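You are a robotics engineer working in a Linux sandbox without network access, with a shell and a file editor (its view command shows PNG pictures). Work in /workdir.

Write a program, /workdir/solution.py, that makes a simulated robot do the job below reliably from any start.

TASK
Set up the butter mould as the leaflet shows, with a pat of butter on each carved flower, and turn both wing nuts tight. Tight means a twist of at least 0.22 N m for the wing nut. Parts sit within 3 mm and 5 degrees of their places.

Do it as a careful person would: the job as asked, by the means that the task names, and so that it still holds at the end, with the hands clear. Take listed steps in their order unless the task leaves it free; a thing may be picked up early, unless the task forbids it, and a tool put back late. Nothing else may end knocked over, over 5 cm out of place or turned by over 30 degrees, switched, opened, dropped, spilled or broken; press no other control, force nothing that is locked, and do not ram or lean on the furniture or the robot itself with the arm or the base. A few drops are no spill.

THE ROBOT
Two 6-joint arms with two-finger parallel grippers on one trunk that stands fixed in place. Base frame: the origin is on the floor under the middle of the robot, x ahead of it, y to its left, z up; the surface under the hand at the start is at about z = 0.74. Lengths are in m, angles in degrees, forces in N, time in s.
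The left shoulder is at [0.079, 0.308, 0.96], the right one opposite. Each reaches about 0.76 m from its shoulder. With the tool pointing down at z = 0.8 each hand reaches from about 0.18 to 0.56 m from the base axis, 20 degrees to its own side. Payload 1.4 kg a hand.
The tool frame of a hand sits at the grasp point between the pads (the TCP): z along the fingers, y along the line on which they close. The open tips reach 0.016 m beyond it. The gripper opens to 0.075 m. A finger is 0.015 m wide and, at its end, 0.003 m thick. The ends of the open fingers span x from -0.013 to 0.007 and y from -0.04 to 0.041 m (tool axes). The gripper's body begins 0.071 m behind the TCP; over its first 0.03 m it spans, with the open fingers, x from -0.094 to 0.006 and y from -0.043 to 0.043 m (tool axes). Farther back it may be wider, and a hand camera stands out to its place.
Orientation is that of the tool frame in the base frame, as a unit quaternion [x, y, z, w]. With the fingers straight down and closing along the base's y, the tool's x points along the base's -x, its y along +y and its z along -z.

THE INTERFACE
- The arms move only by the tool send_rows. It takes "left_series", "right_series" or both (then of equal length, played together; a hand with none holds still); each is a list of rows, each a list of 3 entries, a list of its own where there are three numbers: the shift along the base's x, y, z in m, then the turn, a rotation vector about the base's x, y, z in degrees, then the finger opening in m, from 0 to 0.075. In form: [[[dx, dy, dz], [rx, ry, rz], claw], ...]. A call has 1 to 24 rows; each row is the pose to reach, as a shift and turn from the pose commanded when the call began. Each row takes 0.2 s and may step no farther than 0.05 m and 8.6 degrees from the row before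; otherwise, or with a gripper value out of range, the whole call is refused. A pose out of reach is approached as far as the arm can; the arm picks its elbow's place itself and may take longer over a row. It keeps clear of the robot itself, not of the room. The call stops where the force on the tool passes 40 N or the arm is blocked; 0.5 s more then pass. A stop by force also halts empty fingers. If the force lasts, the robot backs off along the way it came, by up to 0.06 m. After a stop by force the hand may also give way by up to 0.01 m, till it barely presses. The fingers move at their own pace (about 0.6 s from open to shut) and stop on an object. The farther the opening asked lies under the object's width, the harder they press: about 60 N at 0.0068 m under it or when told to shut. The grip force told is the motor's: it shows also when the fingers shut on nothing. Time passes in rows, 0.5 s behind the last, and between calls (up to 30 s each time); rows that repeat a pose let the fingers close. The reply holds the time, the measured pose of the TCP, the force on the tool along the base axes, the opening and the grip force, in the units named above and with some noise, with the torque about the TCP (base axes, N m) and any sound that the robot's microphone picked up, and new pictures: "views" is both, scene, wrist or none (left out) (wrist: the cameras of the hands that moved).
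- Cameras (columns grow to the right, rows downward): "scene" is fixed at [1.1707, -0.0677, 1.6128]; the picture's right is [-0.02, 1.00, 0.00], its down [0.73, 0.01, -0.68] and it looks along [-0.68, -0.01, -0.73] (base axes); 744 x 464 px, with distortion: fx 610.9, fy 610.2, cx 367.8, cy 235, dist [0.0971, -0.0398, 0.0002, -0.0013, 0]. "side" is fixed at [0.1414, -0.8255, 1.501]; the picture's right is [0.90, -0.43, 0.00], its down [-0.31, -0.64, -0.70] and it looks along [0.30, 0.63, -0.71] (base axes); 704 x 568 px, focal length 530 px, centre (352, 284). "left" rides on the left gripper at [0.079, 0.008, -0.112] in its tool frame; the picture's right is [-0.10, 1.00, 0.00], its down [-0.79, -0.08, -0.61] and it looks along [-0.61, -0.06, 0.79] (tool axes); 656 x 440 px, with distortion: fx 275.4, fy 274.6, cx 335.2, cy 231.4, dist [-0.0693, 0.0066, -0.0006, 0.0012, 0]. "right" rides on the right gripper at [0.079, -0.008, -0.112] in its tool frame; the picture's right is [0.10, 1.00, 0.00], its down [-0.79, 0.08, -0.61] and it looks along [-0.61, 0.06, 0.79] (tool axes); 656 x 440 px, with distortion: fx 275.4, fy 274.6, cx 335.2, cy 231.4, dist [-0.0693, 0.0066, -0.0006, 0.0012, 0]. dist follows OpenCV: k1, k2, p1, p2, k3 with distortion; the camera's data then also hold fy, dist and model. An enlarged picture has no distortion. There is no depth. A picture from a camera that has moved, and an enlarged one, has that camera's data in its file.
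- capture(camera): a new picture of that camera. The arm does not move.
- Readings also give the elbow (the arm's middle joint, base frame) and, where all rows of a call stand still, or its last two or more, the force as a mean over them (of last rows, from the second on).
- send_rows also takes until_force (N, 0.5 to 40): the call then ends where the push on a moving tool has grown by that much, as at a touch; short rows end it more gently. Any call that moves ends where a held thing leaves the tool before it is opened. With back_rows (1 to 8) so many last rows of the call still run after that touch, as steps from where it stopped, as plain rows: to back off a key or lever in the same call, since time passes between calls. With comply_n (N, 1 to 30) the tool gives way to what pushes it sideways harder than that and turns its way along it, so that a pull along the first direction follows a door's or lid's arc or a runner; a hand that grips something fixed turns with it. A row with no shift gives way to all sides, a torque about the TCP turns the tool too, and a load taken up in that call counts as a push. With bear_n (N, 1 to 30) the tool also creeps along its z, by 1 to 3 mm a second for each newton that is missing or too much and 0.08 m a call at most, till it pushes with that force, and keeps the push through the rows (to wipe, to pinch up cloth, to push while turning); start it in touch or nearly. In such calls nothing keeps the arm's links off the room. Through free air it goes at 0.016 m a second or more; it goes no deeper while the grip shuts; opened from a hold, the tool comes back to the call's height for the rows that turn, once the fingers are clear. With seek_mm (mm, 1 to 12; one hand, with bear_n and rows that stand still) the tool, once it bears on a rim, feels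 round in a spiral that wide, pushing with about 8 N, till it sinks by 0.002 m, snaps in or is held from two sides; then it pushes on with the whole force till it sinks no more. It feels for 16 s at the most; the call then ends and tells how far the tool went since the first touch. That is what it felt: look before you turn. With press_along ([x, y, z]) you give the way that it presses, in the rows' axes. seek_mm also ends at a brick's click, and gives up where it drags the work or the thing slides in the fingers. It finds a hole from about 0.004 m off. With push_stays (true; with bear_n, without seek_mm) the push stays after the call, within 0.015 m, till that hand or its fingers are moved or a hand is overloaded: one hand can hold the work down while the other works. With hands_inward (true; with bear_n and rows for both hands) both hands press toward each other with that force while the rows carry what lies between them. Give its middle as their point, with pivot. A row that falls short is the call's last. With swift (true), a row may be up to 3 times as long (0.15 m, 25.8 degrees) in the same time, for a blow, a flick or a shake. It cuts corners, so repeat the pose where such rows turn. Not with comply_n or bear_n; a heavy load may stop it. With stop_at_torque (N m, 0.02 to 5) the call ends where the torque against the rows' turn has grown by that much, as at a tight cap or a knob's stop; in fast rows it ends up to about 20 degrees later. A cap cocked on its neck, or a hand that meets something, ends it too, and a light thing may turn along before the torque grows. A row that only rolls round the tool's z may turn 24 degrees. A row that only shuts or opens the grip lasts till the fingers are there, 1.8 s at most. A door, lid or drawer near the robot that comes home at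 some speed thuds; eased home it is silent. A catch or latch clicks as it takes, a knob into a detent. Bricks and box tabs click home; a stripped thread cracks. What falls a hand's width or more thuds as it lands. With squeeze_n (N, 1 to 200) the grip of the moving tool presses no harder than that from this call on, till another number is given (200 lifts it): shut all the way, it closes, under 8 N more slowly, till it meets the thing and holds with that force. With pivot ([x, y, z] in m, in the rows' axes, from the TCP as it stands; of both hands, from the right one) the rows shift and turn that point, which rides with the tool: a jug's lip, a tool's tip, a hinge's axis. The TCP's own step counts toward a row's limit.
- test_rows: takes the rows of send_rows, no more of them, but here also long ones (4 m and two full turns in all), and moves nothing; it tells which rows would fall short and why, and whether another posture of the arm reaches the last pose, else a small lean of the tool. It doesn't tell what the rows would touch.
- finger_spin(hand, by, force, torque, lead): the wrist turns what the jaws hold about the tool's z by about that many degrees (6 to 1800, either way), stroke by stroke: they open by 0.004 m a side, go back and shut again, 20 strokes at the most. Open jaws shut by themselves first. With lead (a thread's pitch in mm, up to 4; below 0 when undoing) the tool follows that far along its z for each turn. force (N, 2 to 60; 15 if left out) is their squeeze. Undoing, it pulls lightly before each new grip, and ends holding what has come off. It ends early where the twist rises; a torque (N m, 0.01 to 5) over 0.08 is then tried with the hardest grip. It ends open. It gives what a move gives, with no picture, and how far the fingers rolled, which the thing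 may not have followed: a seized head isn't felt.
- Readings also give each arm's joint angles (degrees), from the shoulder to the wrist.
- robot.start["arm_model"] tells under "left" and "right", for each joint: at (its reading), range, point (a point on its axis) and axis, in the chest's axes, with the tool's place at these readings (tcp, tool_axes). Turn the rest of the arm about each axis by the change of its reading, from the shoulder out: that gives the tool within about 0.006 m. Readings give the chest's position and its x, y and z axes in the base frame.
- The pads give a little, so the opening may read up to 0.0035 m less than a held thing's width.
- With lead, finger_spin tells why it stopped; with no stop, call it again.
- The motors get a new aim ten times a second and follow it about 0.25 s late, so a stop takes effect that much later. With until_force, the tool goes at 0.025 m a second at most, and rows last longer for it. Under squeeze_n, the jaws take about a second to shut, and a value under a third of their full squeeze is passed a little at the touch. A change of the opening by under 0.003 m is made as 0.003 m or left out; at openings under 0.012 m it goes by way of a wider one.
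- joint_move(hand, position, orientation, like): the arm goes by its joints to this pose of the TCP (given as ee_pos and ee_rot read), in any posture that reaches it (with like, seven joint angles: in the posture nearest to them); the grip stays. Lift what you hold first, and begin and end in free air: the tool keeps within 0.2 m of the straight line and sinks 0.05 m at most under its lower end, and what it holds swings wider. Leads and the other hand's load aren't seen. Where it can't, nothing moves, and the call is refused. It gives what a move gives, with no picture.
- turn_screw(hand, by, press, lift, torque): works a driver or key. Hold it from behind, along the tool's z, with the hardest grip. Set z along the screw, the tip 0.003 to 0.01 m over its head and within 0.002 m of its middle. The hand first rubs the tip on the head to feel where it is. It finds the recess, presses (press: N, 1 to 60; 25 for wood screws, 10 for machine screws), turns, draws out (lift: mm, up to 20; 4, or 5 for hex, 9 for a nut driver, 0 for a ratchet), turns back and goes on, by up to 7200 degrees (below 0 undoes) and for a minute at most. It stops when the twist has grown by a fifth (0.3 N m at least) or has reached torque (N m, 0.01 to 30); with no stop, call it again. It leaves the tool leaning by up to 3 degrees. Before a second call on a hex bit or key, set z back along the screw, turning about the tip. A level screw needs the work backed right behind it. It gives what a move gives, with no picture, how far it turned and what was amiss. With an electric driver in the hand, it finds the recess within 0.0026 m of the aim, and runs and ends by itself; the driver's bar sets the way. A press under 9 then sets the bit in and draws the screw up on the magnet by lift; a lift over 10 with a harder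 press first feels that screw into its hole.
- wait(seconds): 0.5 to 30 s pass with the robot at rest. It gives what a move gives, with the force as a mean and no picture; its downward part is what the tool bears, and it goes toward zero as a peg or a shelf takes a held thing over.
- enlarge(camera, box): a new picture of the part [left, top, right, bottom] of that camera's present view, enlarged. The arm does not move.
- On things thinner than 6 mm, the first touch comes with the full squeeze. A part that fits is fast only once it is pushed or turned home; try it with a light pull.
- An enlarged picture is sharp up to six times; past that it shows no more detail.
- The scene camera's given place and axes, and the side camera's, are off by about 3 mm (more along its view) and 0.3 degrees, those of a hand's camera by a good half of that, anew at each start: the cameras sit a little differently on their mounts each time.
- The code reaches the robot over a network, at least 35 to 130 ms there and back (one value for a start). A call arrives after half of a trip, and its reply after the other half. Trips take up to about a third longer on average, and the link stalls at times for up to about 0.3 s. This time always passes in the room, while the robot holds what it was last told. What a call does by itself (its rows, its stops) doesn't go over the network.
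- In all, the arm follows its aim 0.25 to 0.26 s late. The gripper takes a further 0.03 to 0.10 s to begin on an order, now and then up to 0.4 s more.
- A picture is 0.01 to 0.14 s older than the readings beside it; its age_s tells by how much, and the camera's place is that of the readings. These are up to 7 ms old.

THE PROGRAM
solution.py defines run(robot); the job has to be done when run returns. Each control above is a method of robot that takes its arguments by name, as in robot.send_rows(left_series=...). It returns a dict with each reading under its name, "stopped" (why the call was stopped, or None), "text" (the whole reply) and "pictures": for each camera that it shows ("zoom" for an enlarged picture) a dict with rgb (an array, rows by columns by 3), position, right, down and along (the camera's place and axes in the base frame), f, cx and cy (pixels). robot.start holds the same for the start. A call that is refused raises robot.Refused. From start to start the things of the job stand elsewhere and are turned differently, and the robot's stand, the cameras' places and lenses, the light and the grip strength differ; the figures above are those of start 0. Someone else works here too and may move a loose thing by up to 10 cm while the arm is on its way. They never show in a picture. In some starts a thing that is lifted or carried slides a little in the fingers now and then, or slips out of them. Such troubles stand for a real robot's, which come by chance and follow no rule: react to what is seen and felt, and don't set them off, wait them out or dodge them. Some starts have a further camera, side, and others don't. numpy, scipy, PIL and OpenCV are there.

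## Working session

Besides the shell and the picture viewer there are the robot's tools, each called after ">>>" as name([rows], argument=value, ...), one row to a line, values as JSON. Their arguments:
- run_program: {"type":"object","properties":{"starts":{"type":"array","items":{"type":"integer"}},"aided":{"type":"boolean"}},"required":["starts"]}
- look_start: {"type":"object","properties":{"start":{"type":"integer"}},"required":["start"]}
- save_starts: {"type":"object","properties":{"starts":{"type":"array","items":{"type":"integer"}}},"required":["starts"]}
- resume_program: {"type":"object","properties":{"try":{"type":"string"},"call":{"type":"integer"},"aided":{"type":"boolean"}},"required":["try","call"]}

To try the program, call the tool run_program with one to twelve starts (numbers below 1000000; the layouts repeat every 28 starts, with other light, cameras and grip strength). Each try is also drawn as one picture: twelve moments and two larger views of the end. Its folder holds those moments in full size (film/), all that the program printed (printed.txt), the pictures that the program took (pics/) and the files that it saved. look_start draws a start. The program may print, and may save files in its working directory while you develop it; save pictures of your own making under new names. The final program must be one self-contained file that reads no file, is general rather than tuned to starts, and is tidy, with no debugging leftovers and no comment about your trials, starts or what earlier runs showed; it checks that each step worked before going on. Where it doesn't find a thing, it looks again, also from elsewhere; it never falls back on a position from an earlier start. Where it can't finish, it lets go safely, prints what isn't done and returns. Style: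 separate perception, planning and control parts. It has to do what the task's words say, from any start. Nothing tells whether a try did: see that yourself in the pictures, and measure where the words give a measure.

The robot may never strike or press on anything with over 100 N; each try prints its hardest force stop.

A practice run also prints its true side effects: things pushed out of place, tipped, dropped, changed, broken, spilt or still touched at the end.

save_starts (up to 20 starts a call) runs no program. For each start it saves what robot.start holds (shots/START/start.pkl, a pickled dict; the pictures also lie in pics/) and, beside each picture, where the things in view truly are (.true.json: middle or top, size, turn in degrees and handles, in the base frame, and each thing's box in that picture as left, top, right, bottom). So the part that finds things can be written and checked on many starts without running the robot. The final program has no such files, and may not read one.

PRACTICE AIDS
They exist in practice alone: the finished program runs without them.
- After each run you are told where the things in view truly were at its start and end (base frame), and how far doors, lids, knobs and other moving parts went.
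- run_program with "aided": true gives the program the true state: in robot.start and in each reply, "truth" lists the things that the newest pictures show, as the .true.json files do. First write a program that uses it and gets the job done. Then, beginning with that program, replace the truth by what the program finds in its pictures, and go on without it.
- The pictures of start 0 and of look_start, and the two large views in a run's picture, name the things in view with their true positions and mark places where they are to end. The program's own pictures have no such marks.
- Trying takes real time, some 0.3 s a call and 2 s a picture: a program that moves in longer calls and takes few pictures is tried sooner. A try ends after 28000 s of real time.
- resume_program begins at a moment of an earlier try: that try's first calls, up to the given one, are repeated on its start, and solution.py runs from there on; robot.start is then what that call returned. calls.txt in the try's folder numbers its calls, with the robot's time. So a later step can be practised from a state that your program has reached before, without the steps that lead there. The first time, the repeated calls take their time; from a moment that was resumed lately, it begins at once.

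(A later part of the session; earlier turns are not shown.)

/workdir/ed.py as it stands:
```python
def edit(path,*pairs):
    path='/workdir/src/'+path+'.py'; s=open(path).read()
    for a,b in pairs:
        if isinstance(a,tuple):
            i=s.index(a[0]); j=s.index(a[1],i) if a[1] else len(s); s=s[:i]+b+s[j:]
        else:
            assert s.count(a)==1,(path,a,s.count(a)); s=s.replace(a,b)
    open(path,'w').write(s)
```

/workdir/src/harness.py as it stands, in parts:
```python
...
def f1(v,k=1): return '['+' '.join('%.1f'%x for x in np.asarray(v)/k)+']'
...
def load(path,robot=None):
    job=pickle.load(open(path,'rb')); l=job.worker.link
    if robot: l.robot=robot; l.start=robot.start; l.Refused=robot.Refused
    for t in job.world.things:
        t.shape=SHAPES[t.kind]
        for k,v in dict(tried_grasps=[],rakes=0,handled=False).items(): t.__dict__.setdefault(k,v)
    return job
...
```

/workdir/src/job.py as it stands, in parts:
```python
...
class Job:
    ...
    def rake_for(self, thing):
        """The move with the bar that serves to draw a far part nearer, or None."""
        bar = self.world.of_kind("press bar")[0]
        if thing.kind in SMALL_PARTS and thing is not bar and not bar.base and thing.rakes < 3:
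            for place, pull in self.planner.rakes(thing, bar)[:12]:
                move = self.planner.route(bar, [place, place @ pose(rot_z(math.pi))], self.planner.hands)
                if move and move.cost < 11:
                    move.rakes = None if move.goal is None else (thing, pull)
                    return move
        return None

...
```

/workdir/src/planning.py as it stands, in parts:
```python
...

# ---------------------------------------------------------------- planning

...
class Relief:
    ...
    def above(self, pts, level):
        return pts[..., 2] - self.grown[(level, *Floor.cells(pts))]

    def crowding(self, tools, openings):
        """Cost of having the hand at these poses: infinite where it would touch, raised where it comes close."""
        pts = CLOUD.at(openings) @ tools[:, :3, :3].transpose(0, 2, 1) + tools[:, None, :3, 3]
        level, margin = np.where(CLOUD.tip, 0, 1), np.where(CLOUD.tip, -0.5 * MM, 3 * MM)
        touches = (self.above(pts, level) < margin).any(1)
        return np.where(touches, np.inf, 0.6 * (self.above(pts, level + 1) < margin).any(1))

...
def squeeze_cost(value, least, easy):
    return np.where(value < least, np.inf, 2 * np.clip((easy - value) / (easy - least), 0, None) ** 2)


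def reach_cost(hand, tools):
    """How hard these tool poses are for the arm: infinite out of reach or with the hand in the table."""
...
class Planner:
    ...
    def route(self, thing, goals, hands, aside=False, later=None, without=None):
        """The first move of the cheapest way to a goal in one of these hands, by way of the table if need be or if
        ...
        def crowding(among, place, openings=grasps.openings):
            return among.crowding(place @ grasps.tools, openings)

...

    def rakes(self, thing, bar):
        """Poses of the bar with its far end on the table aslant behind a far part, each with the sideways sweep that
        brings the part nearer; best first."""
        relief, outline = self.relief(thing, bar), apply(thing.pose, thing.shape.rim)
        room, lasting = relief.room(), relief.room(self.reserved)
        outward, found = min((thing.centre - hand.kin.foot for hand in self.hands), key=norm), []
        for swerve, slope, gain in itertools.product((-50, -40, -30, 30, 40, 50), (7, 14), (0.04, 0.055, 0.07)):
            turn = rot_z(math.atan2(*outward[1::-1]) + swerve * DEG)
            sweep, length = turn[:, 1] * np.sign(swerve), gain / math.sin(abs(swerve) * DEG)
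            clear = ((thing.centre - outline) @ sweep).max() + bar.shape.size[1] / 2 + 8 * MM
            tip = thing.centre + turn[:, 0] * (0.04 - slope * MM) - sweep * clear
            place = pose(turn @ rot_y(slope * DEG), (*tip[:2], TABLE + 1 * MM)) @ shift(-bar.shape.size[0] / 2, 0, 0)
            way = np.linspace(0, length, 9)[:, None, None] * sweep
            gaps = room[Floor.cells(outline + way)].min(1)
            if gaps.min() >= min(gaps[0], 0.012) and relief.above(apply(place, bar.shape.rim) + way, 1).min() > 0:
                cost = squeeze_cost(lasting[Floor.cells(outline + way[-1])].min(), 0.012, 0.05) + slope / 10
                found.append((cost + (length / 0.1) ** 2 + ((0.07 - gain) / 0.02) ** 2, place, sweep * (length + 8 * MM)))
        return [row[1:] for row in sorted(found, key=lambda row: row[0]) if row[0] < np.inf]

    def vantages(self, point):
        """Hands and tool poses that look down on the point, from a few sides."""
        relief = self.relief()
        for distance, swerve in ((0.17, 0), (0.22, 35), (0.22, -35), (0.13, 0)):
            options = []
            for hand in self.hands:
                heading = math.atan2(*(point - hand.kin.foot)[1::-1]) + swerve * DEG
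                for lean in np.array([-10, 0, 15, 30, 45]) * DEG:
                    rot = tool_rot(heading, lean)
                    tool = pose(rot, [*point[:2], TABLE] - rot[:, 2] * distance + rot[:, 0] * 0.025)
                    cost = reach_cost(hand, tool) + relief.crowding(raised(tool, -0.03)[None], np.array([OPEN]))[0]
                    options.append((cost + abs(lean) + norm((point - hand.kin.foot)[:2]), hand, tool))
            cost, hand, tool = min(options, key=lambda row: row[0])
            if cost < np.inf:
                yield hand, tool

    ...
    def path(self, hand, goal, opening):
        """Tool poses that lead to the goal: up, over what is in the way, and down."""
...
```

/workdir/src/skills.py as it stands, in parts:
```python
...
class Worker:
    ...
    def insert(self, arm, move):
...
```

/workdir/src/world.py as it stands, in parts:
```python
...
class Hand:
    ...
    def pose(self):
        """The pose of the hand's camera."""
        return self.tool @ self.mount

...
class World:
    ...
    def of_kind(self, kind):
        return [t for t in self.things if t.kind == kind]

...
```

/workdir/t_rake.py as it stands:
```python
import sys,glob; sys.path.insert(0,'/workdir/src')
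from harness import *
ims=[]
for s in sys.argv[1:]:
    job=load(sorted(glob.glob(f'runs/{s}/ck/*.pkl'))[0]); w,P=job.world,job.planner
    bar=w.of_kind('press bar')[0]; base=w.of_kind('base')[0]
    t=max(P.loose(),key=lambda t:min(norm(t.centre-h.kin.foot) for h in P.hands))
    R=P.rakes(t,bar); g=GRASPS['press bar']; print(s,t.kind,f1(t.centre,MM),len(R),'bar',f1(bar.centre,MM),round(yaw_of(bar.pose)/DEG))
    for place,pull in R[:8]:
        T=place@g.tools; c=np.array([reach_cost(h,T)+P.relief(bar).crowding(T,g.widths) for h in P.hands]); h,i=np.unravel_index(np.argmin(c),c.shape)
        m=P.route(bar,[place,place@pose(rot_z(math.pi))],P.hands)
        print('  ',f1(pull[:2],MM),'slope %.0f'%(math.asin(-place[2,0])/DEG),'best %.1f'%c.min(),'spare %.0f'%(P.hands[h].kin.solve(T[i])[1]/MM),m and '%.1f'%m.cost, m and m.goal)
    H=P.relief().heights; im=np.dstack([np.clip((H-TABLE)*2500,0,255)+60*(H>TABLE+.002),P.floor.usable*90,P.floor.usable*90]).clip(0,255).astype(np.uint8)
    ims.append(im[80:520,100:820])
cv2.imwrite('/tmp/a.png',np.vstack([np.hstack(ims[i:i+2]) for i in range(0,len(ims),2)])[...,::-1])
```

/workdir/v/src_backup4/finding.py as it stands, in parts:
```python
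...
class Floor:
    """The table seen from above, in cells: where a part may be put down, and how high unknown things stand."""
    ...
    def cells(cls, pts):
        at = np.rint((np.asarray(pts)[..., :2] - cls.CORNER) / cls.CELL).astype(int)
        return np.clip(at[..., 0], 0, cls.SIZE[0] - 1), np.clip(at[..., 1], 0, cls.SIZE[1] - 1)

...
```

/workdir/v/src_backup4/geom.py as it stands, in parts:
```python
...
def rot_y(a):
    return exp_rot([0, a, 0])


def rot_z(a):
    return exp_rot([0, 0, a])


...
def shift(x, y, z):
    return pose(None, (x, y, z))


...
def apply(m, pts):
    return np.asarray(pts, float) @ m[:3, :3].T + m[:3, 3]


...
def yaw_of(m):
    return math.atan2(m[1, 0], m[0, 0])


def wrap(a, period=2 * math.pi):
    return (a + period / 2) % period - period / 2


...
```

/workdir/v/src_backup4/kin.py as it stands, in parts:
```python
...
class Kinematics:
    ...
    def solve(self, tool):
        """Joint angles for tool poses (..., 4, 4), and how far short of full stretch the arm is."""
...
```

```bash
cd /workdir; cat src/shapes.py | sed -n 1,205p
```

```text
from geom import *
from scipy.spatial import ConvexHull


class Shape:
    """A part as the cameras see it: edges, upright cylinders, and convex solids that hide things. Built in mm."""

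    def __init__(self, name, size):
        self.name, self.size = name, np.array(size) * MM
        self.lines, self.rods, self.solids = [], [], []

    def line(self, a, b, face1, face2, rounding=0.0, weight=1.0):
        self.lines.append([*np.multiply(a, MM), *np.multiply(b, MM), *face1, *face2, rounding * MM, weight])

    def prism(self, outline, low, high, rot=np.eye(3), rounding=0.0, ribs=True, inward=False, ends=(1, 1), weight=1.0):
        """Edges of an anticlockwise outline drawn out along z (of the frame rot); inward makes it a hollow."""
        pts = np.column_stack([outline, np.zeros(len(outline))])
        ahead = np.roll(pts, -1, 0)
        sides = unit(np.cross(ahead - pts, UP)) * (-1 if inward else 1)
        for i, (a, b) in enumerate(zip(pts, ahead)):
            for z, way, end in ((low, -1, ends[0]), (high, 1, ends[1])):
                if end:
                    self.line(rot @ (a + UP * z), rot @ (b + UP * z), rot @ sides[i], rot @ UP * way * np.sign(end),
                              rounding if end > 0 else 0, weight * abs(end))
            if ribs:
                bulges = np.cross(sides[i - 1], sides[i])[2] > 0 and not inward
                self.line(rot @ (a + UP * low), rot @ (a + UP * high), rot @ sides[i - 1], rot @ sides[i],
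                          rounding if bulges else 0, weight)

    def solid(self, corners):
        corners = np.array(corners, float) * MM
        self.solids.append((np.unique(ConvexHull(corners).equations.round(6), axis=0), corners))

    def block(self, xs, ys, zs):
        self.solid([(x, y, z) for x in xs for y in ys for z in zs])

    def rod(self, x, radius, low, high, rounding=0.0, ends=(-1, 1), weight=1.0):
        self.prism(circle(x, radius), low, high, rounding=rounding, ribs=False, ends=ends, weight=weight)
        self.rods.append([x * MM, radius * MM, low * MM, high * MM, weight])
        self.solid([(*p, z) for p in circle(x, radius, 8) for z in (low, high)])

    def done(self):
        self.lines, self.rods = np.array(self.lines).reshape(-1, 14), np.array(self.rods).reshape(-1, 5)
        self.corners = np.vstack([c for _, c in self.solids])
        rim = np.vstack([self.corners, *(dots(line.reshape(2, 3), 0.012) for line in self.lines[:, :6])])
        self.rim = rim[np.unique(np.rint(rim / 0.006), axis=0, return_index=True)[1]]
        return self


def circle(x, radius, count=20):
    a = (np.arange(count) + 0.5) * 2 * math.pi / count
    radius = radius * 2 / (1 + math.cos(math.pi / count))
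    return np.column_stack([x + radius * np.cos(a), radius * np.sin(a)])


def rectangle(half_x, half_y, y=0.0):
    return [(-half_x, y - half_y), (half_x, y - half_y), (half_x, y + half_y), (-half_x, y + half_y)]


STANDING = rot_x(math.pi / 2)


def make_box(name, x, y, z, rounding):
    s = Shape(name, (2 * x, 2 * y, z))
    s.prism(rectangle(x, y), 0, z, rounding=rounding)
    s.block((-x, x), (-y, y), (0, z))
    return s


def make_base():
    """A slab with two grooves, four pegs, and two threaded studs on collars."""
    s = Shape("base", (274, 124, 120))
    s.prism(rectangle(137, 62), 2, 24)
    s.block((-137, 137), (-62, 62), (2, 18))
    s.block((-137, 137), (-23.6, 23.6), (18, 24))
    for way in (-1, 1):
        s.block((-137, 137), (way * 34.4, way * 62), (18, 24))
        s.block((way * 98.5, way * 137), (-62, 62), (18, 24))
        s.prism(rectangle(98.5, 5.4, way * 29), 18, 24, ribs=False, inward=True, ends=(0, 1))
        s.rod(way * 118, 8, 24, 97)
        s.rod(way * 118, 3.6, 97, 120, rounding=1, ends=(0, 1))
        for peg in (-20, 20):
            s.rod(way * 39 + peg, 3, 24, 29, rounding=1.5)
    return s.done()


def make_board(name, half, height, slots, half_slot, depth, from_top):
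    s = Shape(name, (2 * half, 10, height))
    edge, floor = (height, height - depth) if from_top else (0, depth)
    notched = [(x + way * half_slot, z) for x in slots for way, z in ((-1, edge), (-1, floor), (1, floor), (1, edge))]
    outline = [(-half, edge), *notched, (half, edge), (half, height - edge), (-half, height - edge)]
    s.prism(outline[::-1] if from_top else outline, -5, 5, STANDING, rounding=1.15)
    s.block((-half, half), (-5, 5), (floor, height - edge))
    walls = [-half, *(x + way * half_slot for x in slots for way in (-1, 1)), half]
    for span in zip(walls[::2], walls[1::2]):
        s.block(span, (-5, 5), (floor, edge))
    return s.done()


def make_butter(squeezed=(1, 1)):
    return make_box("butter pat", 32 * squeezed[0], 22 * squeezed[1], 28, 2).done()


def make_block():
    s = make_box("pressing block", 33, 23, 10.5, 1.4)
    s.rod(0, 10.2, 10.5, 32, rounding=1.4)
    return s.done()


def make_bar():
    s = make_box("press bar", 135, 14, 14, 1.3)
    for way in (-1, 1):
        s.prism(circle(way * 118, 5.5), 0, 14, ribs=False, inward=True)
    return s.done()


def make_nut():
    s = Shape("wing nut", (46, 18, 23))
    s.rod(0, 9, 0, 12, ends=(1, 1))
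    s.prism(circle(0, 4), 0, 12, ribs=False, inward=True)
    wing = np.array([(8, 2.4), (16.9, 5.3), (23, 16.4), (19.8, 23), (13.4, 23), (7.9, 12.1)])
    for outline in (wing, (wing * [-1, 1])[::-1]):
        s.prism(outline, -1.8, 1.8, STANDING, rounding=0.4)
        s.solid([(x, y, z) for x, z in outline for y in (-1.8, 1.8)])
    return s.done()


def make_rack():
    s = make_box("board stand", 122, 55, 8, 1)
    for x in range(-100, 101, 50):
        for near, far in ((x - 12, x - 6), (x + 6, x + 12)):
            s.prism([(near, -20), (far, -20), (far, 20), (near, 20)], 8, 20, rounding=1, ends=(0, 1), weight=0.3)
            s.block((near, far), (-20, 20), (8, 20))
    return s.done()


RACK_SLOTS = [("long side" if x < 0 else "cross board", pose(rot_z(math.pi / 2), (x * MM, 0, 8 * MM))) for x in range(-100, 101, 50)]


def make_full_rack():
    s = make_box("full stand", 122, 55, 8, 1)
    for kind, place in RACK_SLOTS:
        board = SHAPES[kind]
        for line in board.lines:
            s.line(*apply(place, line[:6].reshape(2, 3)) / MM, *line[6:12].reshape(2, 3) @ place[:3, :3].T, line[12] / MM)
        for _, corners in board.solids:
            s.solid(apply(place, corners) / MM)
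    return s.done()


def make_mould():
    """The room that the finished mould takes up."""
    s = make_box("mould", 140, 65, 24, 0)
    s.block((-100, 100), (-53, 53), (0, 74))
    s.block((-143, 143), (-20, 20), (0, 134))
    return s.done()


def make_leaflet():
    s = Shape("leaflet", (420, 193, 265))
    slope, front = math.radians(30), -94
    tilt = rot_x(-slope)
    s.prism([(-210, 0), (210, 0), (210, 304), (-210, 304)], -1.5, 1.5, tilt @ STANDING)
    s.lines = [[*np.add(row[:3], [0, front * MM, 0]), *np.add(row[3:6], [0, front * MM, 0]), *row[6:]] for row in s.lines]
    for low in range(0, 304, 38):
        s.solid([tilt @ (x, y, z) + (0, front, 0) for x in (-210, 210) for y in (-1.5, 1.5) for z in (low, low + 38)])
    s.prism(rectangle(210, 96), 0, 2, ribs=False, ends=(0, 1))
    s.block((-210, 210), (-96, 96), (0, 2))
    return s.done()


FINGER_BACK = np.array([(2.5, 16), (-5.7, 15), (-8.5, 12), (-12.1, 8), (-16.6, 3), (-20.8, -3), (-26.5, -12), (-34.1, -24),
                        (-56, -40), (-80, -45), (-94, -50), (-94, -70)])
FINGER_FRONT = np.array([(6.0, 3.0, 12), (6.2, 3.9, 6), (6.4, 5.1, -2), (6.6, 6.2, -10), (6.8, 8.7, -18), (7.0, 12, -26),
                         (7.2, 15, -34), (7.2, 26, -52), (7.2, 26, -70)])


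def make_finger(way):
    s = Shape("finger", (0, 0, 0))
    back = [(x, 0, z) for x, z in FINGER_BACK]
    front = [(x, way * y, z) for x, y, z in FINGER_FRONT]
    for a, b in zip(back[:7], back[1:]):
        s.line(a, b, (0, -way, 0), (-0.7, 0, 0.7))
    for a, b in zip(front[:6], front[1:]):
        s.line(a, b, (1, 0, 0), (0, way, 0))
    s.line((5, 0, 16), (5, way * 2, 16), (1, 0, 0), (0, 0, 1), weight=3)
    s.solid([(5, 0, 16), (5, way * 2, 16), (6.6, 0, -12), (-26, way * 6, -12), *back[1:7], *front[:4]])
    s.solid([(6.6, 0, -12), (7.2, 0, -70), (-26, way * 6, -12), (-70, way * 26, -60), (-70, 0, -60), back[6], *front[3:]])
    return s.done()


def make_palm():
    s = Shape("palm", (0, 0, 0))
    s.block((-94, 7), (-55, 55), (-105, -55))
    s.block((-76, -12), (-32, 32), (-190, -105))
    return s.done()


SHAPES = {shape.name: shape for shape in (
    make_base(), make_box("carved plate", 33, 23, 12, 0).done(), make_board("long side", 98, 56, (-78, 0, 78), 5.45, 28, True),
    make_board("cross board", 50, 50, (-29, 29), 5.5, 23, False), make_butter(), make_block(), make_bar(), make_nut(),
    make_rack(), make_box("slate", 90, 50, 8, 0.5).done(), make_leaflet())}
FINGERS = (make_finger(-1), make_finger(1))
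PALM, MOULD, FULL_RACK = make_palm(), make_mould(), make_full_rack()
BEAM = make_box("the robot's beam", 164, 436, 68, 0).done()
```

```bash
cd /workdir; python - <<'E'
from ed import edit
edit('planning',(('    def rakes(self, thing, bar):','    def vantages'),'''    def rakes(self, thing, bar):
        """Poses of the bar sloping down behind a far part, each with the pull that brings the part nearer; best first."""
        relief, outline = self.relief(thing, bar), apply(thing.pose, thing.shape.rim)
        room, lasting = relief.room(), relief.room(self.reserved)
        outward, found = min((thing.centre - hand.kin.foot for hand in self.hands), key=norm), []
        level = outline[:, 2].max() - 9 * MM
        for swerve, slope, length in itertools.product(range(-40, 41, 10), (26, 32), (0.07, 0.1, 0.13)):
            heading = math.atan2(*outward[1::-1]) + swerve * DEG
            ahead = rot_z(heading)[:, 0]
            behind = ((outline - thing.centre) @ ahead + (outline[:, 2] - level) / math.tan(slope * DEG)).max() + 0.012
            tip = thing.centre + ahead * behind
            place = pose(rot_z(heading) @ rot_y(slope * DEG), (*tip[:2], level)) @ shift(-bar.shape.size[0] / 2, 0, 0)
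            way = -np.linspace(0, length, 9)[:, None, None] * ahead
            gaps = room[Floor.cells(outline + way)].min(1)
            if gaps.min() >= min(gaps[0], 0.012) and relief.above(apply(place, bar.shape.rim) + way, 1).min() > 0:
                cost = squeeze_cost(lasting[Floor.cells(outline + way[-1])].min(), 0.012, 0.05) + (swerve / 30) ** 2
                cost += (wrap(heading - yaw_of(thing.pose), math.pi / 2) / 0.4) ** 2 + ((0.12 - length) / 0.05) ** 2
                found.append((cost + (32 - slope) / 12, place, -ahead * length))
        return [row[1:] for row in sorted(found, key=lambda row: row[0]) if row[0] < np.inf]

'''))
E
python t_rake.py 039_start11 042_start13 042_start16 039_start17 042_start18 039_start0
```

```text
039_start11 carved plate [758.1 214.7 745.8] 33 bar [314.5 -239.2 747.3] 90
   [-69.9 -3.7] slope 32 best inf spare -361 None None
   [-68.2 -15.8] slope 32 best inf spare -353 None None
   [-69.9 -3.7] slope 26 best 4.3 spare 33 10.4 1
   [-69.5 8.5] slope 32 best inf spare -366 None None
   [-97.4 -22.6] slope 32 best inf spare -353 None None
   [-68.2 -15.8] slope 26 best 5.7 spare 22 11.9 1
   [-99.9 -5.3] slope 32 best inf spare -361 None None
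   [-69.5 8.5] slope 26 best 4.0 spare 36 10.1 1
042_start13 carved plate [650.1 -470.5 745.9] 32 bar [409.8 -336.9 746.9] 102
   [-99.4 10.6] slope 32 best 0.0 spare 85 6.6 None
   [-129.3 13.8] slope 32 best 0.0 spare 85 6.6 None
   [-129.7 -8.8] slope 32 best 0.0 spare 68 7.2 None
   [-99.8 -6.8] slope 32 best 0.0 spare 68 7.2 None
   [-99.4 10.6] slope 26 best 0.0 spare 79 4.6 1
   [-69.6 7.5] slope 32 best 0.0 spare 85 6.6 None
   [-129.3 13.8] slope 26 best 0.0 spare 79 4.6 1
   [-129.7 -8.8] slope 26 best 0.0 spare 87 4.7 1
042_start16 pressing block [755.3 -414.1 745.1] 36 bar [286.5 -325.1 747.0] 95
   [-121.6 -45.9] slope 32 best inf spare -556 None None
   [-93.6 -35.3] slope 32 best inf spare -556 None None
   [-98.3 -18.5] slope 32 best inf spare -577 None None
   [-111.8 -66.3] slope 32 best inf spare -528 None None
   [-121.6 -45.9] slope 26 best 7.6 spare 8 None None
   [-93.6 -35.3] slope 26 best 7.6 spare 8 None None
   [-86.0 -51.0] slope 32 best inf spare -528 None None
   [-98.3 -18.5] slope 26 best 4.4 spare 33 13.7 None
039_start17 carved plate [739.9 -191.9 746.0] 39 bar [346.4 -322.6 747.0] 88
   [-98.8 -15.7] slope 32 best 6.4 spare 17 16.0 None
   [-94.5 -32.6] slope 32 best 6.5 spare 16 16.4 None
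   [-98.8 -15.7] slope 26 best 0.0 spare 60 7.3 None
   [-94.5 -32.6] slope 26 best 0.0 spare 58 7.4 None
   [-87.4 -48.5] slope 32 best 9.4 spare -0 None None
   [-66.2 -22.8] slope 32 best 6.5 spare 16 16.4 None
   [-69.1 -11.0] slope 32 best 6.4 spare 17 16.0 None
   [-100.0 1.7] slope 32 best 7.5 spare 9 None None
042_start18 carved plate [767.8 388.6 746.0] 50 bar [353.4 -215.6 747.0] 94
   [-129.8 6.5] slope 32 best inf spare -359 None None
   [-99.9 5.0] slope 32 best inf spare -359 None None
   [-129.0 -16.1] slope 32 best inf spare -366 None None
   [-99.2 -12.4] slope 32 best inf spare -366 None None
   [-129.8 6.5] slope 26 best 4.1 spare 35 10.2 1
   [-126.7 28.9] slope 32 best inf spare -358 None None
   [-99.9 5.0] slope 26 best 4.1 spare 35 10.2 1
   [-129.0 -16.1] slope 26 best 4.1 spare 35 10.2 1
039_start0 carved plate [694.4 131.1 745.9] 49 bar [290.8 -419.6 746.8] 87
   [-106.6 74.4] slope 32 best 5.0 spare 27 11.9 1
   [-92.1 91.8] slope 32 best 7.0 spare 12 15.8 1
   [-82.0 57.2] slope 32 best 5.0 spare 27 11.9 1
   [-70.8 70.6] slope 32 best 7.0 spare 12 15.8 1
   [-106.6 74.4] slope 26 best 0.0 spare 67 4.8 1
   [-92.1 91.8] slope 26 best 0.2 spare 47 9.1 1
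   [-82.0 57.2] slope 26 best 0.0 spare 67 4.8 1
   [-70.8 70.6] slope 26 best 0.2 spare 47 9.1 1
```

```bash
cd /workdir; sed -i 's/itertools.product(range(-40, 41, 10), (26, 32), (0.07, 0.1, 0.13))/itertools.product(range(-40, 41, 10), (26,), (0.07, 0.1, 0.13))/' src/planning.py
```

```text
(no output)
```

>>> resume_program(try="054_start18", call=132, aided=true)

```text
start 18: the program crashed; ended at 374 s after 0 calls; force stops 0; side effects: none; picture: runs/056_start18/film.png
truly, at the start (base frame, m): mould base middle [0.512, 0.038, 0.8], turned -89.0 degrees; long side middle [0.414, 0.437, 0.776], turned 31.0 degrees; long side middle [0.44, 0.394, 0.776], turned 31.0 degrees; cross board middle [0.466, 0.351, 0.773], turned 31.0 degrees; cross board middle [0.492, 0.309, 0.773], turned 31.0 degrees; cross board middle [0.518, 0.266, 0.773], turned 31.0 degrees; carved plate middle [0.764, 0.393, 0.746], turned -94.0 degrees; butter pat middle [0.461, -0.181, 0.762], turned -6.0 degrees; pressing block middle [0.389, 0.146, 0.756], turned -139.0 degrees; carved plate middle [0.469, -0.377, 0.746], turned 41.0 degrees; butter pat middle [0.453, -0.266, 0.762], turned -6.0 degrees; pressing block middle [0.687, -0.345, 0.756], turned 83.0 degrees; press bar middle [0.351, -0.214, 0.747], turned 95.0 degrees; wing nut middle [0.372, -0.014, 0.749], turned -106.0 degrees; wing nut middle [0.685, -0.212, 0.749], turned 127.0 degrees; butter slate middle [0.457, -0.224, 0.744], turned -96.0 degrees
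truly, at the end (base frame, m): mould base middle [0.365, 0.092, 0.8], turned -90.0 degrees; long side middle [0.414, 0.437, 0.776], turned 31.0 degrees; long side middle [0.44, 0.394, 0.776], turned 31.0 degrees; cross board middle [0.466, 0.351, 0.773], turned 31.0 degrees; cross board middle [0.492, 0.309, 0.773], turned 31.0 degrees; cross board middle [0.518, 0.266, 0.773], turned 31.0 degrees; carved plate middle [0.764, 0.393, 0.746], turned -94.0 degrees; butter pat middle [0.461, -0.181, 0.762], turned -6.0 degrees; pressing block middle [0.359, -0.459, 0.756], turned -160.0 degrees; carved plate middle [0.469, -0.377, 0.746], turned 41.0 degrees; butter pat middle [0.453, -0.266, 0.762], turned -6.0 degrees; pressing block middle [0.687, -0.345, 0.756], turned 83.0 degrees; press bar middle [0.557, 0.028, 0.747], turned 121.0 degrees; wing nut middle [0.312, 0.445, 0.751], turned 39.0 degrees; wing nut middle [0.524, -0.432, 0.749], turned 170.0 degrees; leaflet middle [0.752, 0.055, 0.873], turned -85.0 degrees
Traceback (most recent call last):
  File "solution.py", line 8, in run
    m=job.rake_for(thing); arm=w.call_on(m.hand); w.pick(arm,m); bar=m.thing; pull=m.rakes[1]
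                                         ^^^^^^
AttributeError: 'NoneType' object has no attribute 'hand'
```

```bash
cd /workdir; python - <<'E'
import sys; sys.path.insert(0,'/workdir/src')
from harness import *
job=load('/workdir/runs/054_start18/ck/132.pkl'); W=job.world; P=job.planner
t=max(W.of_kind('carved plate'),key=lambda t:t.pose[0,3]); bar=W.of_kind('press bar')[0]
print(t.centre,t.rakes,bar.centre)
g=GRASPS['press bar']
for place,pull in P.rakes(t,bar)[:8]:
    T=place@g.tools; c=np.array([reach_cost(h,T)+P.relief(bar).crowding(T,g.widths) for h in P.hands]); h,i=np.unravel_index(np.argmin(c),c.shape)
    m=P.route(bar,[place,place@pose(rot_z(math.pi))],P.hands)
    print('  ',f1(pull[:2],MM),'slope %.0f'%(math.asin(-place[2,0])/DEG),'best %.1f'%c.min(),'spare %.0f'%(P.hands[h].kin.solve(T[i])[1]/MM),m and '%.1f'%m.cost, m and m.goal)
E
```

```text
[0.8 0.4 0.7] 0 [0.6 0.  0.7]
   [-129.8 8.0] slope 26 best 4.7 spare 30 12.1 1
   [-99.8 6.1] slope 26 best 4.7 spare 30 12.1 1
   [-129.2 -14.7] slope 26 best 4.7 spare 30 12.1 1
   [-99.4 -11.3] slope 26 best 4.7 spare 30 12.1 1
   [-126.4 30.4] slope 26 best 7.0 spare 12 15.3 1
   [-97.2 23.4] slope 26 best 7.0 spare 12 15.3 1
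   [-124.7 -36.9] slope 26 best 5.8 spare 21 13.3 1
   [-69.9 4.3] slope 26 best 4.7 spare 30 12.1 1
```

```bash
cd /workdir; sed -i 's/(26,), (0.07/(25,), (0.07/' src/planning.py; sed -i 's/move.cost < 11/move.cost < 13/' src/job.py
```

```text
(no output)
```

>>> resume_program(try="054_start18", call=132, aided=true)

```text
start 18: the program ran to its end; ended at 419 s after 23 calls; force stops 0; side effects: bm bar is still touched; picture: runs/057_start18/film.png
truly, at the start (base frame, m): mould base middle [0.512, 0.038, 0.8], turned -89.0 degrees; long side middle [0.414, 0.437, 0.776], turned 31.0 degrees; long side middle [0.44, 0.394, 0.776], turned 31.0 degrees; cross board middle [0.466, 0.351, 0.773], turned 31.0 degrees; cross board middle [0.492, 0.309, 0.773], turned 31.0 degrees; cross board middle [0.518, 0.266, 0.773], turned 31.0 degrees; carved plate middle [0.764, 0.393, 0.746], turned -94.0 degrees; butter pat middle [0.461, -0.181, 0.762], turned -6.0 degrees; pressing block middle [0.389, 0.146, 0.756], turned -139.0 degrees; carved plate middle [0.469, -0.377, 0.746], turned 41.0 degrees; butter pat middle [0.453, -0.266, 0.762], turned -6.0 degrees; pressing block middle [0.687, -0.345, 0.756], turned 83.0 degrees; press bar middle [0.351, -0.214, 0.747], turned 95.0 degrees; wing nut middle [0.372, -0.014, 0.749], turned -106.0 degrees; wing nut middle [0.685, -0.212, 0.749], turned 127.0 degrees; butter slate middle [0.457, -0.224, 0.744], turned -96.0 degrees
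truly, at the end (base frame, m): mould base middle [0.365, 0.092, 0.8], turned -90.0 degrees; long side middle [0.414, 0.437, 0.776], turned 31.0 degrees; long side middle [0.44, 0.394, 0.776], turned 31.0 degrees; cross board middle [0.466, 0.351, 0.773], turned 31.0 degrees; cross board middle [0.492, 0.309, 0.773], turned 31.0 degrees; cross board middle [0.518, 0.266, 0.773], turned 31.0 degrees; carved plate middle [0.748, 0.394, 0.746], turned -94.0 degrees; butter pat middle [0.461, -0.181, 0.762], turned -6.0 degrees; pressing block middle [0.359, -0.459, 0.756], turned -160.0 degrees; carved plate middle [0.469, -0.377, 0.746], turned 41.0 degrees; butter pat middle [0.453, -0.266, 0.762], turned -6.0 degrees; pressing block middle [0.687, -0.345, 0.756], turned 83.0 degrees; press bar middle [0.633, 0.397, 0.813], turned 177.0 degrees; wing nut middle [0.312, 0.445, 0.751], turned 39.0 degrees; wing nut middle [0.524, -0.432, 0.749], turned 170.0 degrees; board stand middle [0.466, 0.351, 0.75], turned -59.0 degrees
[133 377s] look l press 0.95/104 | bad: []
[134 379s] look l press 0.98/83 | bad: []
[135 381s] look l press 0.87/52 | bad: []
[135 381s] grasp miss [-0.5 -1.0 -0.1] [-0.3 0.2 -0.3]
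[136 382s] width 27.0 28.0
[137 384s] look l press 0.85/47 | bad: []
[139 393s] look l press 0.83/52 carve 0.99/56 | bad: []
[141 396s] glance press 0.98/316 carve 1.00/194 | bad: []
141 0.01 0 tip [818.7 398.3 746.1] slope 25.1 F [-0.6 -0.7 -0.5] [0.0 1.0 -0.3] plate [773.6 384.0 745.9] [[0.764, 0.393, 0.746], [0.469, -0.377, 0.746]]
[143 401s] glance press 0.96/329 carve 1.00/195 | bad: []
143 0 0 tip [823.3 391.4 736.3] slope 25.2 F [-1.4 -0.5 -1.6] [-0.2 0.5 0.0] plate [773.4 384.3 745.9] [[0.764, 0.393, 0.746], [0.469, -0.377, 0.746]]
[145 405s] glance press 0.96/339 carve 1.00/195 | bad: []
145 -0.006 0 tip [827.2 391.0 733.5] slope 25.2 F [1.2 -0.4 -0.1] [-0.2 -0.2 0.3] plate [773.4 384.4 745.9] [[0.764, 0.393, 0.746], [0.469, -0.377, 0.746]]
[147 409s] glance press 0.96/288 carve 1.00/195 | bad: []
147 -0.006 0.08 tip [821.0 391.4 739.2] slope 25.0 F [-0.4 0.2 -0.2] [0.4 0.5 -0.1] plate [773.4 384.4 745.9] [[0.764, 0.393, 0.746], [0.469, -0.377, 0.746]]
[149 411s] glance press 0.96/257 carve 1.00/194 | bad: []
149 -0.006 0.16 tip [810.8 391.3 737.6] slope 25.2 F [7.6 2.3 -0.5] [-0.1 1.2 0.2] plate [772.4 384.6 745.9] [[0.763, 0.393, 0.746], [0.469, -0.377, 0.746]]
[151 413s] glance press 0.97/237 carve 1.00/196 | bad: []
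151 -0.006 0.24 tip [800.2 365.6 740.2] slope 24.8 F [7.0 1.5 -0.2] [0.2 -0.4 0.6] plate [768.8 385.3 745.9] [[0.759, 0.394, 0.746], [0.469, -0.377, 0.746]]
[153 416s] glance press 0.97/209 carve 1.00/229 | bad: []
153 -0.006 0.4 tip [785.5 395.4 745.6] slope 24.0 F [1.2 -0.1 0.3] [-0.2 -0.4 -0.1] plate [760.7 385.9 745.9] [[0.751, 0.394, 0.746], [0.469, -0.377, 0.746]]
[155 419s] glance press 0.99/150 carve 1.00/239 | bad: []
155 -0.006 0.6 tip [759.7 369.8 749.0] slope 23.0 F [-2.3 -0.8 -0.7] [-0.3 -1.2 -0.2] plate [757.8 385.9 745.9] [[0.748, 0.394, 0.746], [0.469, -0.377, 0.746]]
```

```bash
cd /workdir; cat src/world.py | sed -n 1,391p
```

```text
from scipy.linalg import block_diag
from vision import *
from kin import *

TABLE = 0.74


def nudged(m, twist):
    """The pose m shifted and turned in its own axes."""
    return m @ pose(exp_rot(twist[3:]), twist[:3])


def carried(rot, lever):
    """Takes a shift and turn given in the axes rot to base axes, about a point that lies `lever` further on."""
    return np.block([[rot, np.cross(rot.T, lever).T], [np.zeros((3, 3)), rot]])


def locate_by_fingers(view, opening):
    """The pose of a hand's camera in the tool frame, from the outline of the fingers, and its covariance."""
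    fingers = hand_bodies(np.eye(4), opening)[1:]
    mover = Mover(view, view.pose[:3, 3])
    prior = spread(1.6, 0.15)
    search([view], fingers, mover, prior, tries=600)
    left = fit([view], fingers, [mover], prior, blurs=(2.0, 1.2, 0.8), spacing=2.0)
    axes = np.kron(np.eye(2), view.pose[:3, :3])
    return view.pose, axes.T @ left @ axes + spread(0.2, 0.02)


class FixedCamera:
    """The scene or side camera, with the correction to its given pose."""

    def __init__(self, name, picture):
        self.name, self.view = name, View(picture)
        self.pose = self.view.pose
        self.prior = spread((3, 3, 6), 0.35)

    def box_round(self, points, least=130):
        """The part of the picture to enlarge for these points, or None if they are out of view."""
        self.view.pose = self.pose
        pixels, size = self.view.project(points)[0], np.array([self.view.width, self.view.height])
        if not self.view.inside(pixels).any():
            return None
        half = size / size[0] * min(max(((np.ptp(pixels, axis=0) + 16) / size * size[0]).max(), least), size[0]) / 2
        middle = np.clip((pixels.min(0) + pixels.max(0)) / 2, half, size - half)
        return [int(v) for v in (*(middle - half), *(middle + half))]

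    def correct(self, step):
        self.pose = nudged(self.pose, step)


class Hand:
    """Where a hand truly is: its readings, and what the pictures have shown to be wrong with them."""

    OFFSET, JOINTS, TOOL, SLACK, MOUNT = slice(0, 6), slice(0, 22), slice(22, 28), slice(28, 34), slice(34, 40)
    USUAL = np.array([0, 35, 70, 60, 0, 0]) * DEG
    LEAST_BEND = 18 * DEG
    PLAY = np.array([0.2, 0.12, 0.15, 0.25, 0.35, 0.35]) * DEG

    def __init__(self, name, start):
        self.name = name
        model = start["arm_model"][name]
        self.kin = Kinematics(model, np.array(start["chest position"]))
        self.error, self.load, self.load_width = np.zeros(40), None, 0.0
        self.take_reading(start)
        view = View(start["pictures"][name])
        view.pose = inv(self.kin.frames(self.kin.from_reading(model["at"]))[2]) @ view.pose
        self.given_mount, mount_cov = locate_by_fingers(view, self.width)
        sigmas = np.array([1, 2.5, 2.5, 3, 3, 3] + [0.1, 0.15, 0.5, 1] + [1.2] * 6 + [0.7] * 6) * DEG
        self.prior = block_diag(np.diag(sigmas ** 2), spread(1.5, 0.3), self.slack_cov(), mount_cov)

    def take_reading(self, reply):
        self.reading = pose(Rotation.from_quat(reply[self.name + "_ee_rot"]).as_matrix(), reply[self.name + "_ee_pos"])
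        self.joints = self.kin.from_reading(reply[self.name + "_joint angles"])
        self.width = reply[self.name + "_width"]
        self.force = np.array(reply[self.name + "_force"])
        self.torque = np.array(reply[self.name + "_ft_torque"])

    def has_lost_load(self):
        return self.load is not None and self.width < min(self.load_width - 4 * MM, self.load_width * 0.6)

    def weight_torques(self, q):
        points, axes, tool = self.kin.frames(q)
        masses = [(1.3, (points[1] + points[2]) / 2), (1.0, (points[2] + points[3]) / 2), (0.85, points[4]),
                  (0.65, apply(tool, [-0.04, 0, -0.1]))]
        moments = [sum(m * (c - points[j]) for m, c in masses[j - 1:]) for j in range(1, 5)]
        return (np.cross(moments, -9.81 * UP) * axes[1:5]).sum(1)

    def joint_terms(self, q):
        """What a joint's error is made of: an offset, sag under weight, and a trend over its range."""
        sag = np.eye(6)[:, 1:5] * self.weight_torques(q)
        return np.hstack([np.eye(6), sag, np.diag(q - self.USUAL), np.diag((q - self.USUAL) ** 2 / 2)])

    def joint_error(self, q):
        return self.joint_terms(q) @ self.error[self.JOINTS]

    def true_tool(self, q):
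        return nudged(self.kin.frames(q + self.joint_error(q))[2], self.error[self.TOOL] + self.error[self.SLACK])

    def joints_for(self, tool):
        """The joint readings at which the tool truly has this pose, within their ranges and short of a straight elbow."""
        true = self.kin.solve(tool @ inv(nudged(np.eye(4), self.error[self.TOOL] + self.error[self.SLACK])))[0]
        read = true - self.joint_error(true - self.joint_error(true - self.error[self.OFFSET]))
        read += np.array([0, -0.49, 1, -0.51, 0, 0]) * max(0.0, self.LEAST_BEND - read[2])
        return np.clip(read, self.kin.low + 1.5 * DEG, self.kin.high - 1.5 * DEG)

    @property
    def tool(self):
        return self.true_tool(self.joints) @ inv(self.kin.frames(self.joints)[2]) @ self.reading

    @property
    def mount(self):
        return nudged(self.given_mount, self.error[self.MOUNT])

    @property
    def pose(self):
        """The pose of the hand's camera."""
        return self.tool @ self.mount

    def slack_cov(self):
        rows = np.kron(np.eye(2), self.reading[:3, :3].T) @ self.kin.jacobian(self.joints) * self.PLAY
        return rows @ rows.T + spread(0.6, 0.1)

    def tool_rows(self, point):
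        """How the tool shifts at this point and turns, for each term of the error."""
        tool, rows = self.tool, np.zeros((6, len(self.error)))
        lever = point - tool[:3, 3]
        jacobian = carried(np.eye(3), lever) @ self.kin.jacobian(self.joints + self.joint_error(self.joints))
        rows[:, self.JOINTS] = jacobian @ self.joint_terms(self.joints)
        rows[:, self.TOOL] = rows[:, self.SLACK] = carried(tool[:3, :3], lever)
        return rows

    def correct(self, step):
        self.error = self.error + step

    def bodies(self):
        return hand_bodies(self.tool, self.width)


class Thing(Body):
    """A part on the table, in the mould (`base` is set) or in a hand (`holder` is set, `grip` is its pose there)."""

    def __init__(self, shape, where):
        super().__init__(shape, where)
        self.kind = shape.name
        self.holder = self.grip = self.base = None
        self.seen, self.tried_grasps, self.strikes, self.rakes = (0.0, 0.0), [], 0, 0
        self.lost, self.handled, self.guesses = False, False, []

    def fits(self, least=0.62):
        """Whether the last picture agreed with the pose, or showed too little of the thing to tell."""
        return self.seen[0] > least or self.seen[1] < 10

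    @property
    def centre(self):
        return apply(self.pose, UP * self.shape.size[2] / 2)

    def correct(self, step):
        if self.holder:
            self.grip = moved(self.grip, step[:3], step[3:])
        else:
            self.pose = moved(self.pose, step[:3], step[3:])


class World:
    """A Kalman filter over the cameras' and the arms' errors and the poses of the things."""

    def __init__(self, start):
        self.hands = {name: Hand(name, start) for name in ("left", "right")}
        self.cameras = {name: FixedCamera(name, p) for name, p in start["pictures"].items() if name not in self.hands}
        self.things, self.slots, self.cov = [], {}, np.zeros((0, 0))
        for item in (*self.hands.values(), *self.cameras.values()):
            self.reset(item, item.prior)

    def reset(self, item, cov):
        """Forgets what the filter knew of the item and gives it this covariance."""
        if item not in self.slots:
            self.slots[item] = np.arange(len(self.cov), len(self.cov) + len(cov))
            self.cov = block_diag(self.cov, cov)
        at = self.slots[item]
        self.cov[at], self.cov[:, at] = 0, 0
        self.cov[np.ix_(at, at)] = cov

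    def add(self, thing, cov):
        self.things.append(thing)
        self.reset(thing, cov)
        return thing

    @property
    def known(self):
        return [t for t in self.things if not t.lost]

    def of_kind(self, kind):
        return [t for t in self.things if t.kind == kind]

    def state(self):
        return self.cov.copy(), [(item, {k: v.copy() for k, v in vars(item).items() if k in ("pose", "grip", "error")
                                         and v is not None}) for item in self.slots]

    def restore(self, state):
        self.cov = state[0].copy()
        for item, values in state[1]:
            vars(item).update({k: v.copy() for k, v in values.items()})

    def loosen(self, thing, cov):
        """The thing may have been pushed, and with it all that is built on it. A held one may have slid."""
        rows = np.zeros((len(self.cov), 6))
        for t in self.things:
            if t is thing or t.base is thing:
                rows[self.slots[t]] = carried(np.eye(3), t.pose[:3, 3] - thing.pose[:3, 3])
        self.cov += rows @ cov @ rows.T

    def jolt(self, thing):
        """A held thing has touched something: it may have shifted between the pads, and the arm has given way."""
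        self.loosen(thing, spread((0.4, 0.02, 0.4), (0.05, 3 if thing.kind == "butter pat" else 0.5, 0.05)))
        self.slacken(thing.holder, 1)
        for base in self.of_kind("base"):
            self.loosen(base, spread((0.25, 0.25, 0), (0, 0, 0.1)))

    def slacken(self, hand, times):
        slack = self.slots[hand][Hand.SLACK]
        self.cov[np.ix_(slack, slack)] += hand.slack_cov() * times

    def take_reading(self, reply):
        for hand in self.hands.values():
            before = hand.joints
            hand.take_reading(reply)
            travel = np.abs(hand.joints - before).max() / DEG
            keep, at = math.exp(-travel / 25), self.slots[hand][Hand.SLACK]
            hand.error[Hand.SLACK] *= keep
            self.cov[at] *= keep
            self.cov[:, at] *= keep
            self.cov[np.ix_(at, at)] += hand.slack_cov() * (1 - keep ** 2 + min(travel, 1) * 0.4 + 0.01)
        self.follow_hands()

    def follow_hands(self):
        for t in self.things:
            if t.holder:
                t.pose = t.holder.tool @ t.grip

    def rows(self, item, pivot):
        """How the item (for a hand: its camera) shifts and turns about the pivot, for each term of the state."""
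        rows = np.zeros((6, len(self.cov)))
        at, lever = self.slots[item], pivot - item.pose[:3, 3]
        if isinstance(item, Hand):
            rows[:, at] = item.tool_rows(pivot)
            rows[:, at[Hand.MOUNT]] = carried(item.pose[:3, :3], lever)
        elif isinstance(item, FixedCamera):
            rows[:, at] = carried(item.pose[:3, :3], lever)
        elif item.holder:
            rows[:, self.slots[item.holder]] = item.holder.tool_rows(pivot)
            rows[:, at] = carried(item.holder.tool[:3, :3], lever)
        else:
            rows[:, at] = carried(np.eye(3), lever)
        return rows

    def doubt(self, item, other):
        """Covariance of the item's pose relative to the other's, about the item's origin."""
        rows = self.rows(item, item.pose[:3, 3]) - self.rows(other, item.pose[:3, 3])
        return rows @ self.cov @ rows.T

    def take(self, thing, hand, grip, cov):
        thing.holder, thing.grip, thing.base, thing.lost = hand, grip, None, False
        hand.load, hand.load_width = thing, hand.width
        self.reset(thing, cov)
        self.follow_hands()

    def put(self, thing, where, cov, beside=None):
        """The thing stands free at this pose, known as well as cov says, relative to `beside` if that is given."""
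        if thing.holder:
            thing.holder.load = None
        thing.holder = thing.grip = None
        thing.pose, thing.shape, thing.strikes, thing.lost, thing.handled = where, SHAPES[thing.kind], 0, False, True
        self.reset(thing, cov)
        if beside:
            rows, at = self.rows(beside, where[:3, 3]), self.slots[thing]
            shared = rows @ self.cov
            self.cov[at] += shared
            self.cov[:, at] += shared.T
            self.cov[np.ix_(at, at)] += shared @ rows.T

    def relocate(self, thing, where, cov, beside):
        """The thing was found at this pose, or half a turn from it; what is built on it has gone along."""
        if thing.kind != "wing nut":
            where = min(where, where @ pose(rot_z(math.pi)), key=lambda m: norm(pose_gap(thing.pose, m)[1]))
        riders = [(t, where @ inv(thing.pose) @ t.pose) for t in self.things if t.base is thing]
        self.put(thing, where, cov, beside)
        for t, there in riders:
            self.put(t, there, spread(0.5, 0.5), thing)

    def correct(self, step):
        for item, at in self.slots.items():
            item.correct(step[at])
        self.follow_hands()

    def sight(self, view, camera, thing, pixel):
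        """Takes in that the thing's middle shows at this pixel, if that is credible. Returns whether it was."""
        view.pose, at = camera.pose, thing.centre
        rows = pull_rows(view, np.array([at, at]), np.eye(2), at) @ (self.rows(thing, at) - self.rows(camera, at))
        miss, scatter = pixel - view.project(at)[0], rows @ self.cov @ rows.T + np.eye(2) * 2.5 ** 2
        credible = miss @ np.linalg.solve(scatter, miss) < 14
        if credible:
            gain = np.linalg.solve(scatter, rows @ self.cov).T
            self.cov = self.cov - gain @ scatter @ gain.T
            self.correct(gain @ miss)
        return credible

    def observe(self, view, camera, things=None, rough=True):
        """Fits the things to a picture of this camera and updates the filter. Each thing's `seen` tells how it fits."""
        view.pose = camera.pose
        scene = self.known
        hands = {hand: hand.bodies() for hand in self.hands.values()}
        covers = sum(hands.values(), [])
        shown = []
        for t in scene if things is None else things:
            t.seen = (0.0, 0.0)
            if len(visible_edges(view, t, scene, covers)["pixel"]) >= 10:
                shown.append(t)
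        if not shown:
            return
        pivot = camera.tool[:3, 3] if isinstance(camera, Hand) else view.pose[:3, 3]
        movers = [Mover(view, pivot)] + [Mover(t, t.pose[:3, 3]) for t in shown]
        rows = np.vstack([self.rows(item, m.pivot) for item, m in zip([camera] + shown, movers)])
        prior = rows @ self.cov @ rows.T + np.kron(np.eye(len(movers)), spread(0.03, 0.01))
        if rough:
            self.find_roughly(view, camera, movers, prior, [Mover(b, pivot) for b in hands.get(camera, [])], covers)
        left = fit([view], shown, movers, prior, scene, covers)
        for t in shown:
            t.seen = support(view, t, scene, covers)
        good = [t for t in shown if t.seen[0] > 0.55]
        if len(good) < len(shown):
            left = fit([view], good, movers, prior, scene, covers, blurs=(1.3, 1.0))
        found = np.concatenate([m.state for m in movers])
        fitted = view.pose
        for m in movers[1:]:
            m.set(np.zeros(6))
        gain = np.linalg.solve(prior, rows @ self.cov).T
        step = gain @ found
        self.cov = self.cov - gain @ (prior - left) @ gain.T
        self.cov = (self.cov + self.cov.T) / 2
        self.correct(step)
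        if isinstance(camera, Hand):
            rest = inv(camera.tool) @ fitted @ inv(camera.mount)
            camera.error[Hand.SLACK] += np.concatenate([rest[:3, 3], log_rot(rest[:3, :3])])
            self.follow_hands()

    def find_roughly(self, view, camera, movers, prior, riders, covers):
        """Brings the camera, then each thing, within the fit's reach, where the filter is less sure than that."""
        def blur(i, cov):
            pts = apply(movers[i].thing.pose, movers[i].thing.shape.corners[::3])
            pts = pts[view.project(pts)[1] > 0.03]
            rows = np.vstack([pull_rows(view, pts, np.tile(a, (len(pts), 1)), movers[i].pivot) for a in np.eye(2)])
            return math.sqrt(np.median(((rows @ cov) * rows).sum(1))) if len(pts) else 0.0

        def settle(i):
            """Takes mover i as known: the others follow as far as they are bound to it."""
            nonlocal prior
            at = np.arange(6 * i, 6 * i + 6)
            gain = np.linalg.solve(prior[np.ix_(at, at)] + np.eye(6) * 1e-10, prior[at]).T
            step = (gain @ (movers[i].state - expected[i])).reshape(-1, 6)
            prior = prior - gain @ prior[at]
            for j in waiting:
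                expected[j] += step[j]
                movers[j].set(expected[j].copy())

        def own(i):
            return prior[6 * i:6 * i + 6, 6 * i:6 * i + 6]

        expected = np.zeros((len(movers), 6))
        waiting = sorted(range(1, len(movers)), key=lambda i: -norm(movers[i].thing.shape.size))
        given = prior - prior[:, :6] @ np.linalg.solve(prior[:6, :6], prior[:6])
        steady = [i for i in waiting if movers[i].thing.holder is not camera
                  and np.trace(given[6 * i:6 * i + 3, 6 * i:6 * i + 3]) < (6 * MM) ** 2]
        if steady:
            i = max(steady, key=lambda i: norm(movers[i].thing.shape.size) / norm(movers[i].pivot - view.pose[:3, 3]))
            cov = self.doubt(movers[i].thing, camera)
            if blur(i, cov) > 2.0:
                about = carried(np.eye(3), movers[0].pivot - movers[i].pivot)
                search([view], [movers[j].thing for j in steady], movers[0], 1.5 * about @ cov @ about.T, self.known, covers)
                for m in riders:
                    m.set(movers[0].state)
            held = [j for j in waiting if j not in steady]
            waiting, rest = held, waiting
            settle(0)
            waiting = rest
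        while waiting:
            i = waiting.pop(0)
            thing = movers[i].thing
            cov = own(i) if steady else self.doubt(thing, camera)
            if blur(i, cov) > 2.5:
                search([view], [thing], movers[i], cov, self.known, covers, tries=1000)
                settle(i)
```

```bash
cd /workdir; cat src/geom.py
```

```text
import contextlib
import functools
import itertools
import math

import cv2
import numpy as np
from scipy.spatial.transform import Rotation

# ---------------------------------------------------------------- geometry

UP = np.array([0.0, 0.0, 1.0])
MM = 0.001
DEG = math.pi / 180


def unit(v):
    v = np.asarray(v, float)
    return v / (np.linalg.norm(v, axis=-1, keepdims=True) + 1e-12)


def norm(v):
    return float(np.linalg.norm(v))


def exp_rot(v):
    return cv2.Rodrigues(np.asarray(v, float).reshape(3, 1))[0]


def log_rot(rot):
    return Rotation.from_matrix(rot).as_rotvec()


def rot_x(a):
    return exp_rot([a, 0, 0])


def rot_y(a):
    return exp_rot([0, a, 0])


def rot_z(a):
    return exp_rot([0, 0, a])


def pose(rot=None, pos=(0, 0, 0)):
    m = np.eye(4)
    if rot is not None:
        m[:3, :3] = rot
    m[:3, 3] = pos
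    return m


def shift(x, y, z):
    return pose(None, (x, y, z))


def inv(m):
    return pose(m[:3, :3].T, -m[:3, :3].T @ m[:3, 3])


def apply(m, pts):
    return np.asarray(pts, float) @ m[:3, :3].T + m[:3, 3]


def moved(m, by=(0, 0, 0), turn=None):
    """The pose m shifted, and turned about its own origin, in the outer frame's axes."""
    return pose(m[:3, :3] if turn is None else exp_rot(turn) @ m[:3, :3], m[:3, 3] + by)


def pose_gap(a, b):
    """Shift and turn that take pose a to pose b."""
    return b[:3, 3] - a[:3, 3], log_rot(b[:3, :3] @ a[:3, :3].T)


def yaw_of(m):
    return math.atan2(m[1, 0], m[0, 0])


def wrap(a, period=2 * math.pi):
    return (a + period / 2) % period - period / 2


def dots(path, spacing):
    path = np.array(path, float)
    return np.vstack([np.linspace(a, b, int(norm(b - a) / spacing) + 2)[:-1] for a, b in zip(path, path[1:])] + [path[-1]])


def tool_rot(heading, lean):
    """Fingers closing level, leaning from straight down toward `heading` (away from the camera)."""
    return rot_z(heading) @ rot_y(math.pi - lean)
```

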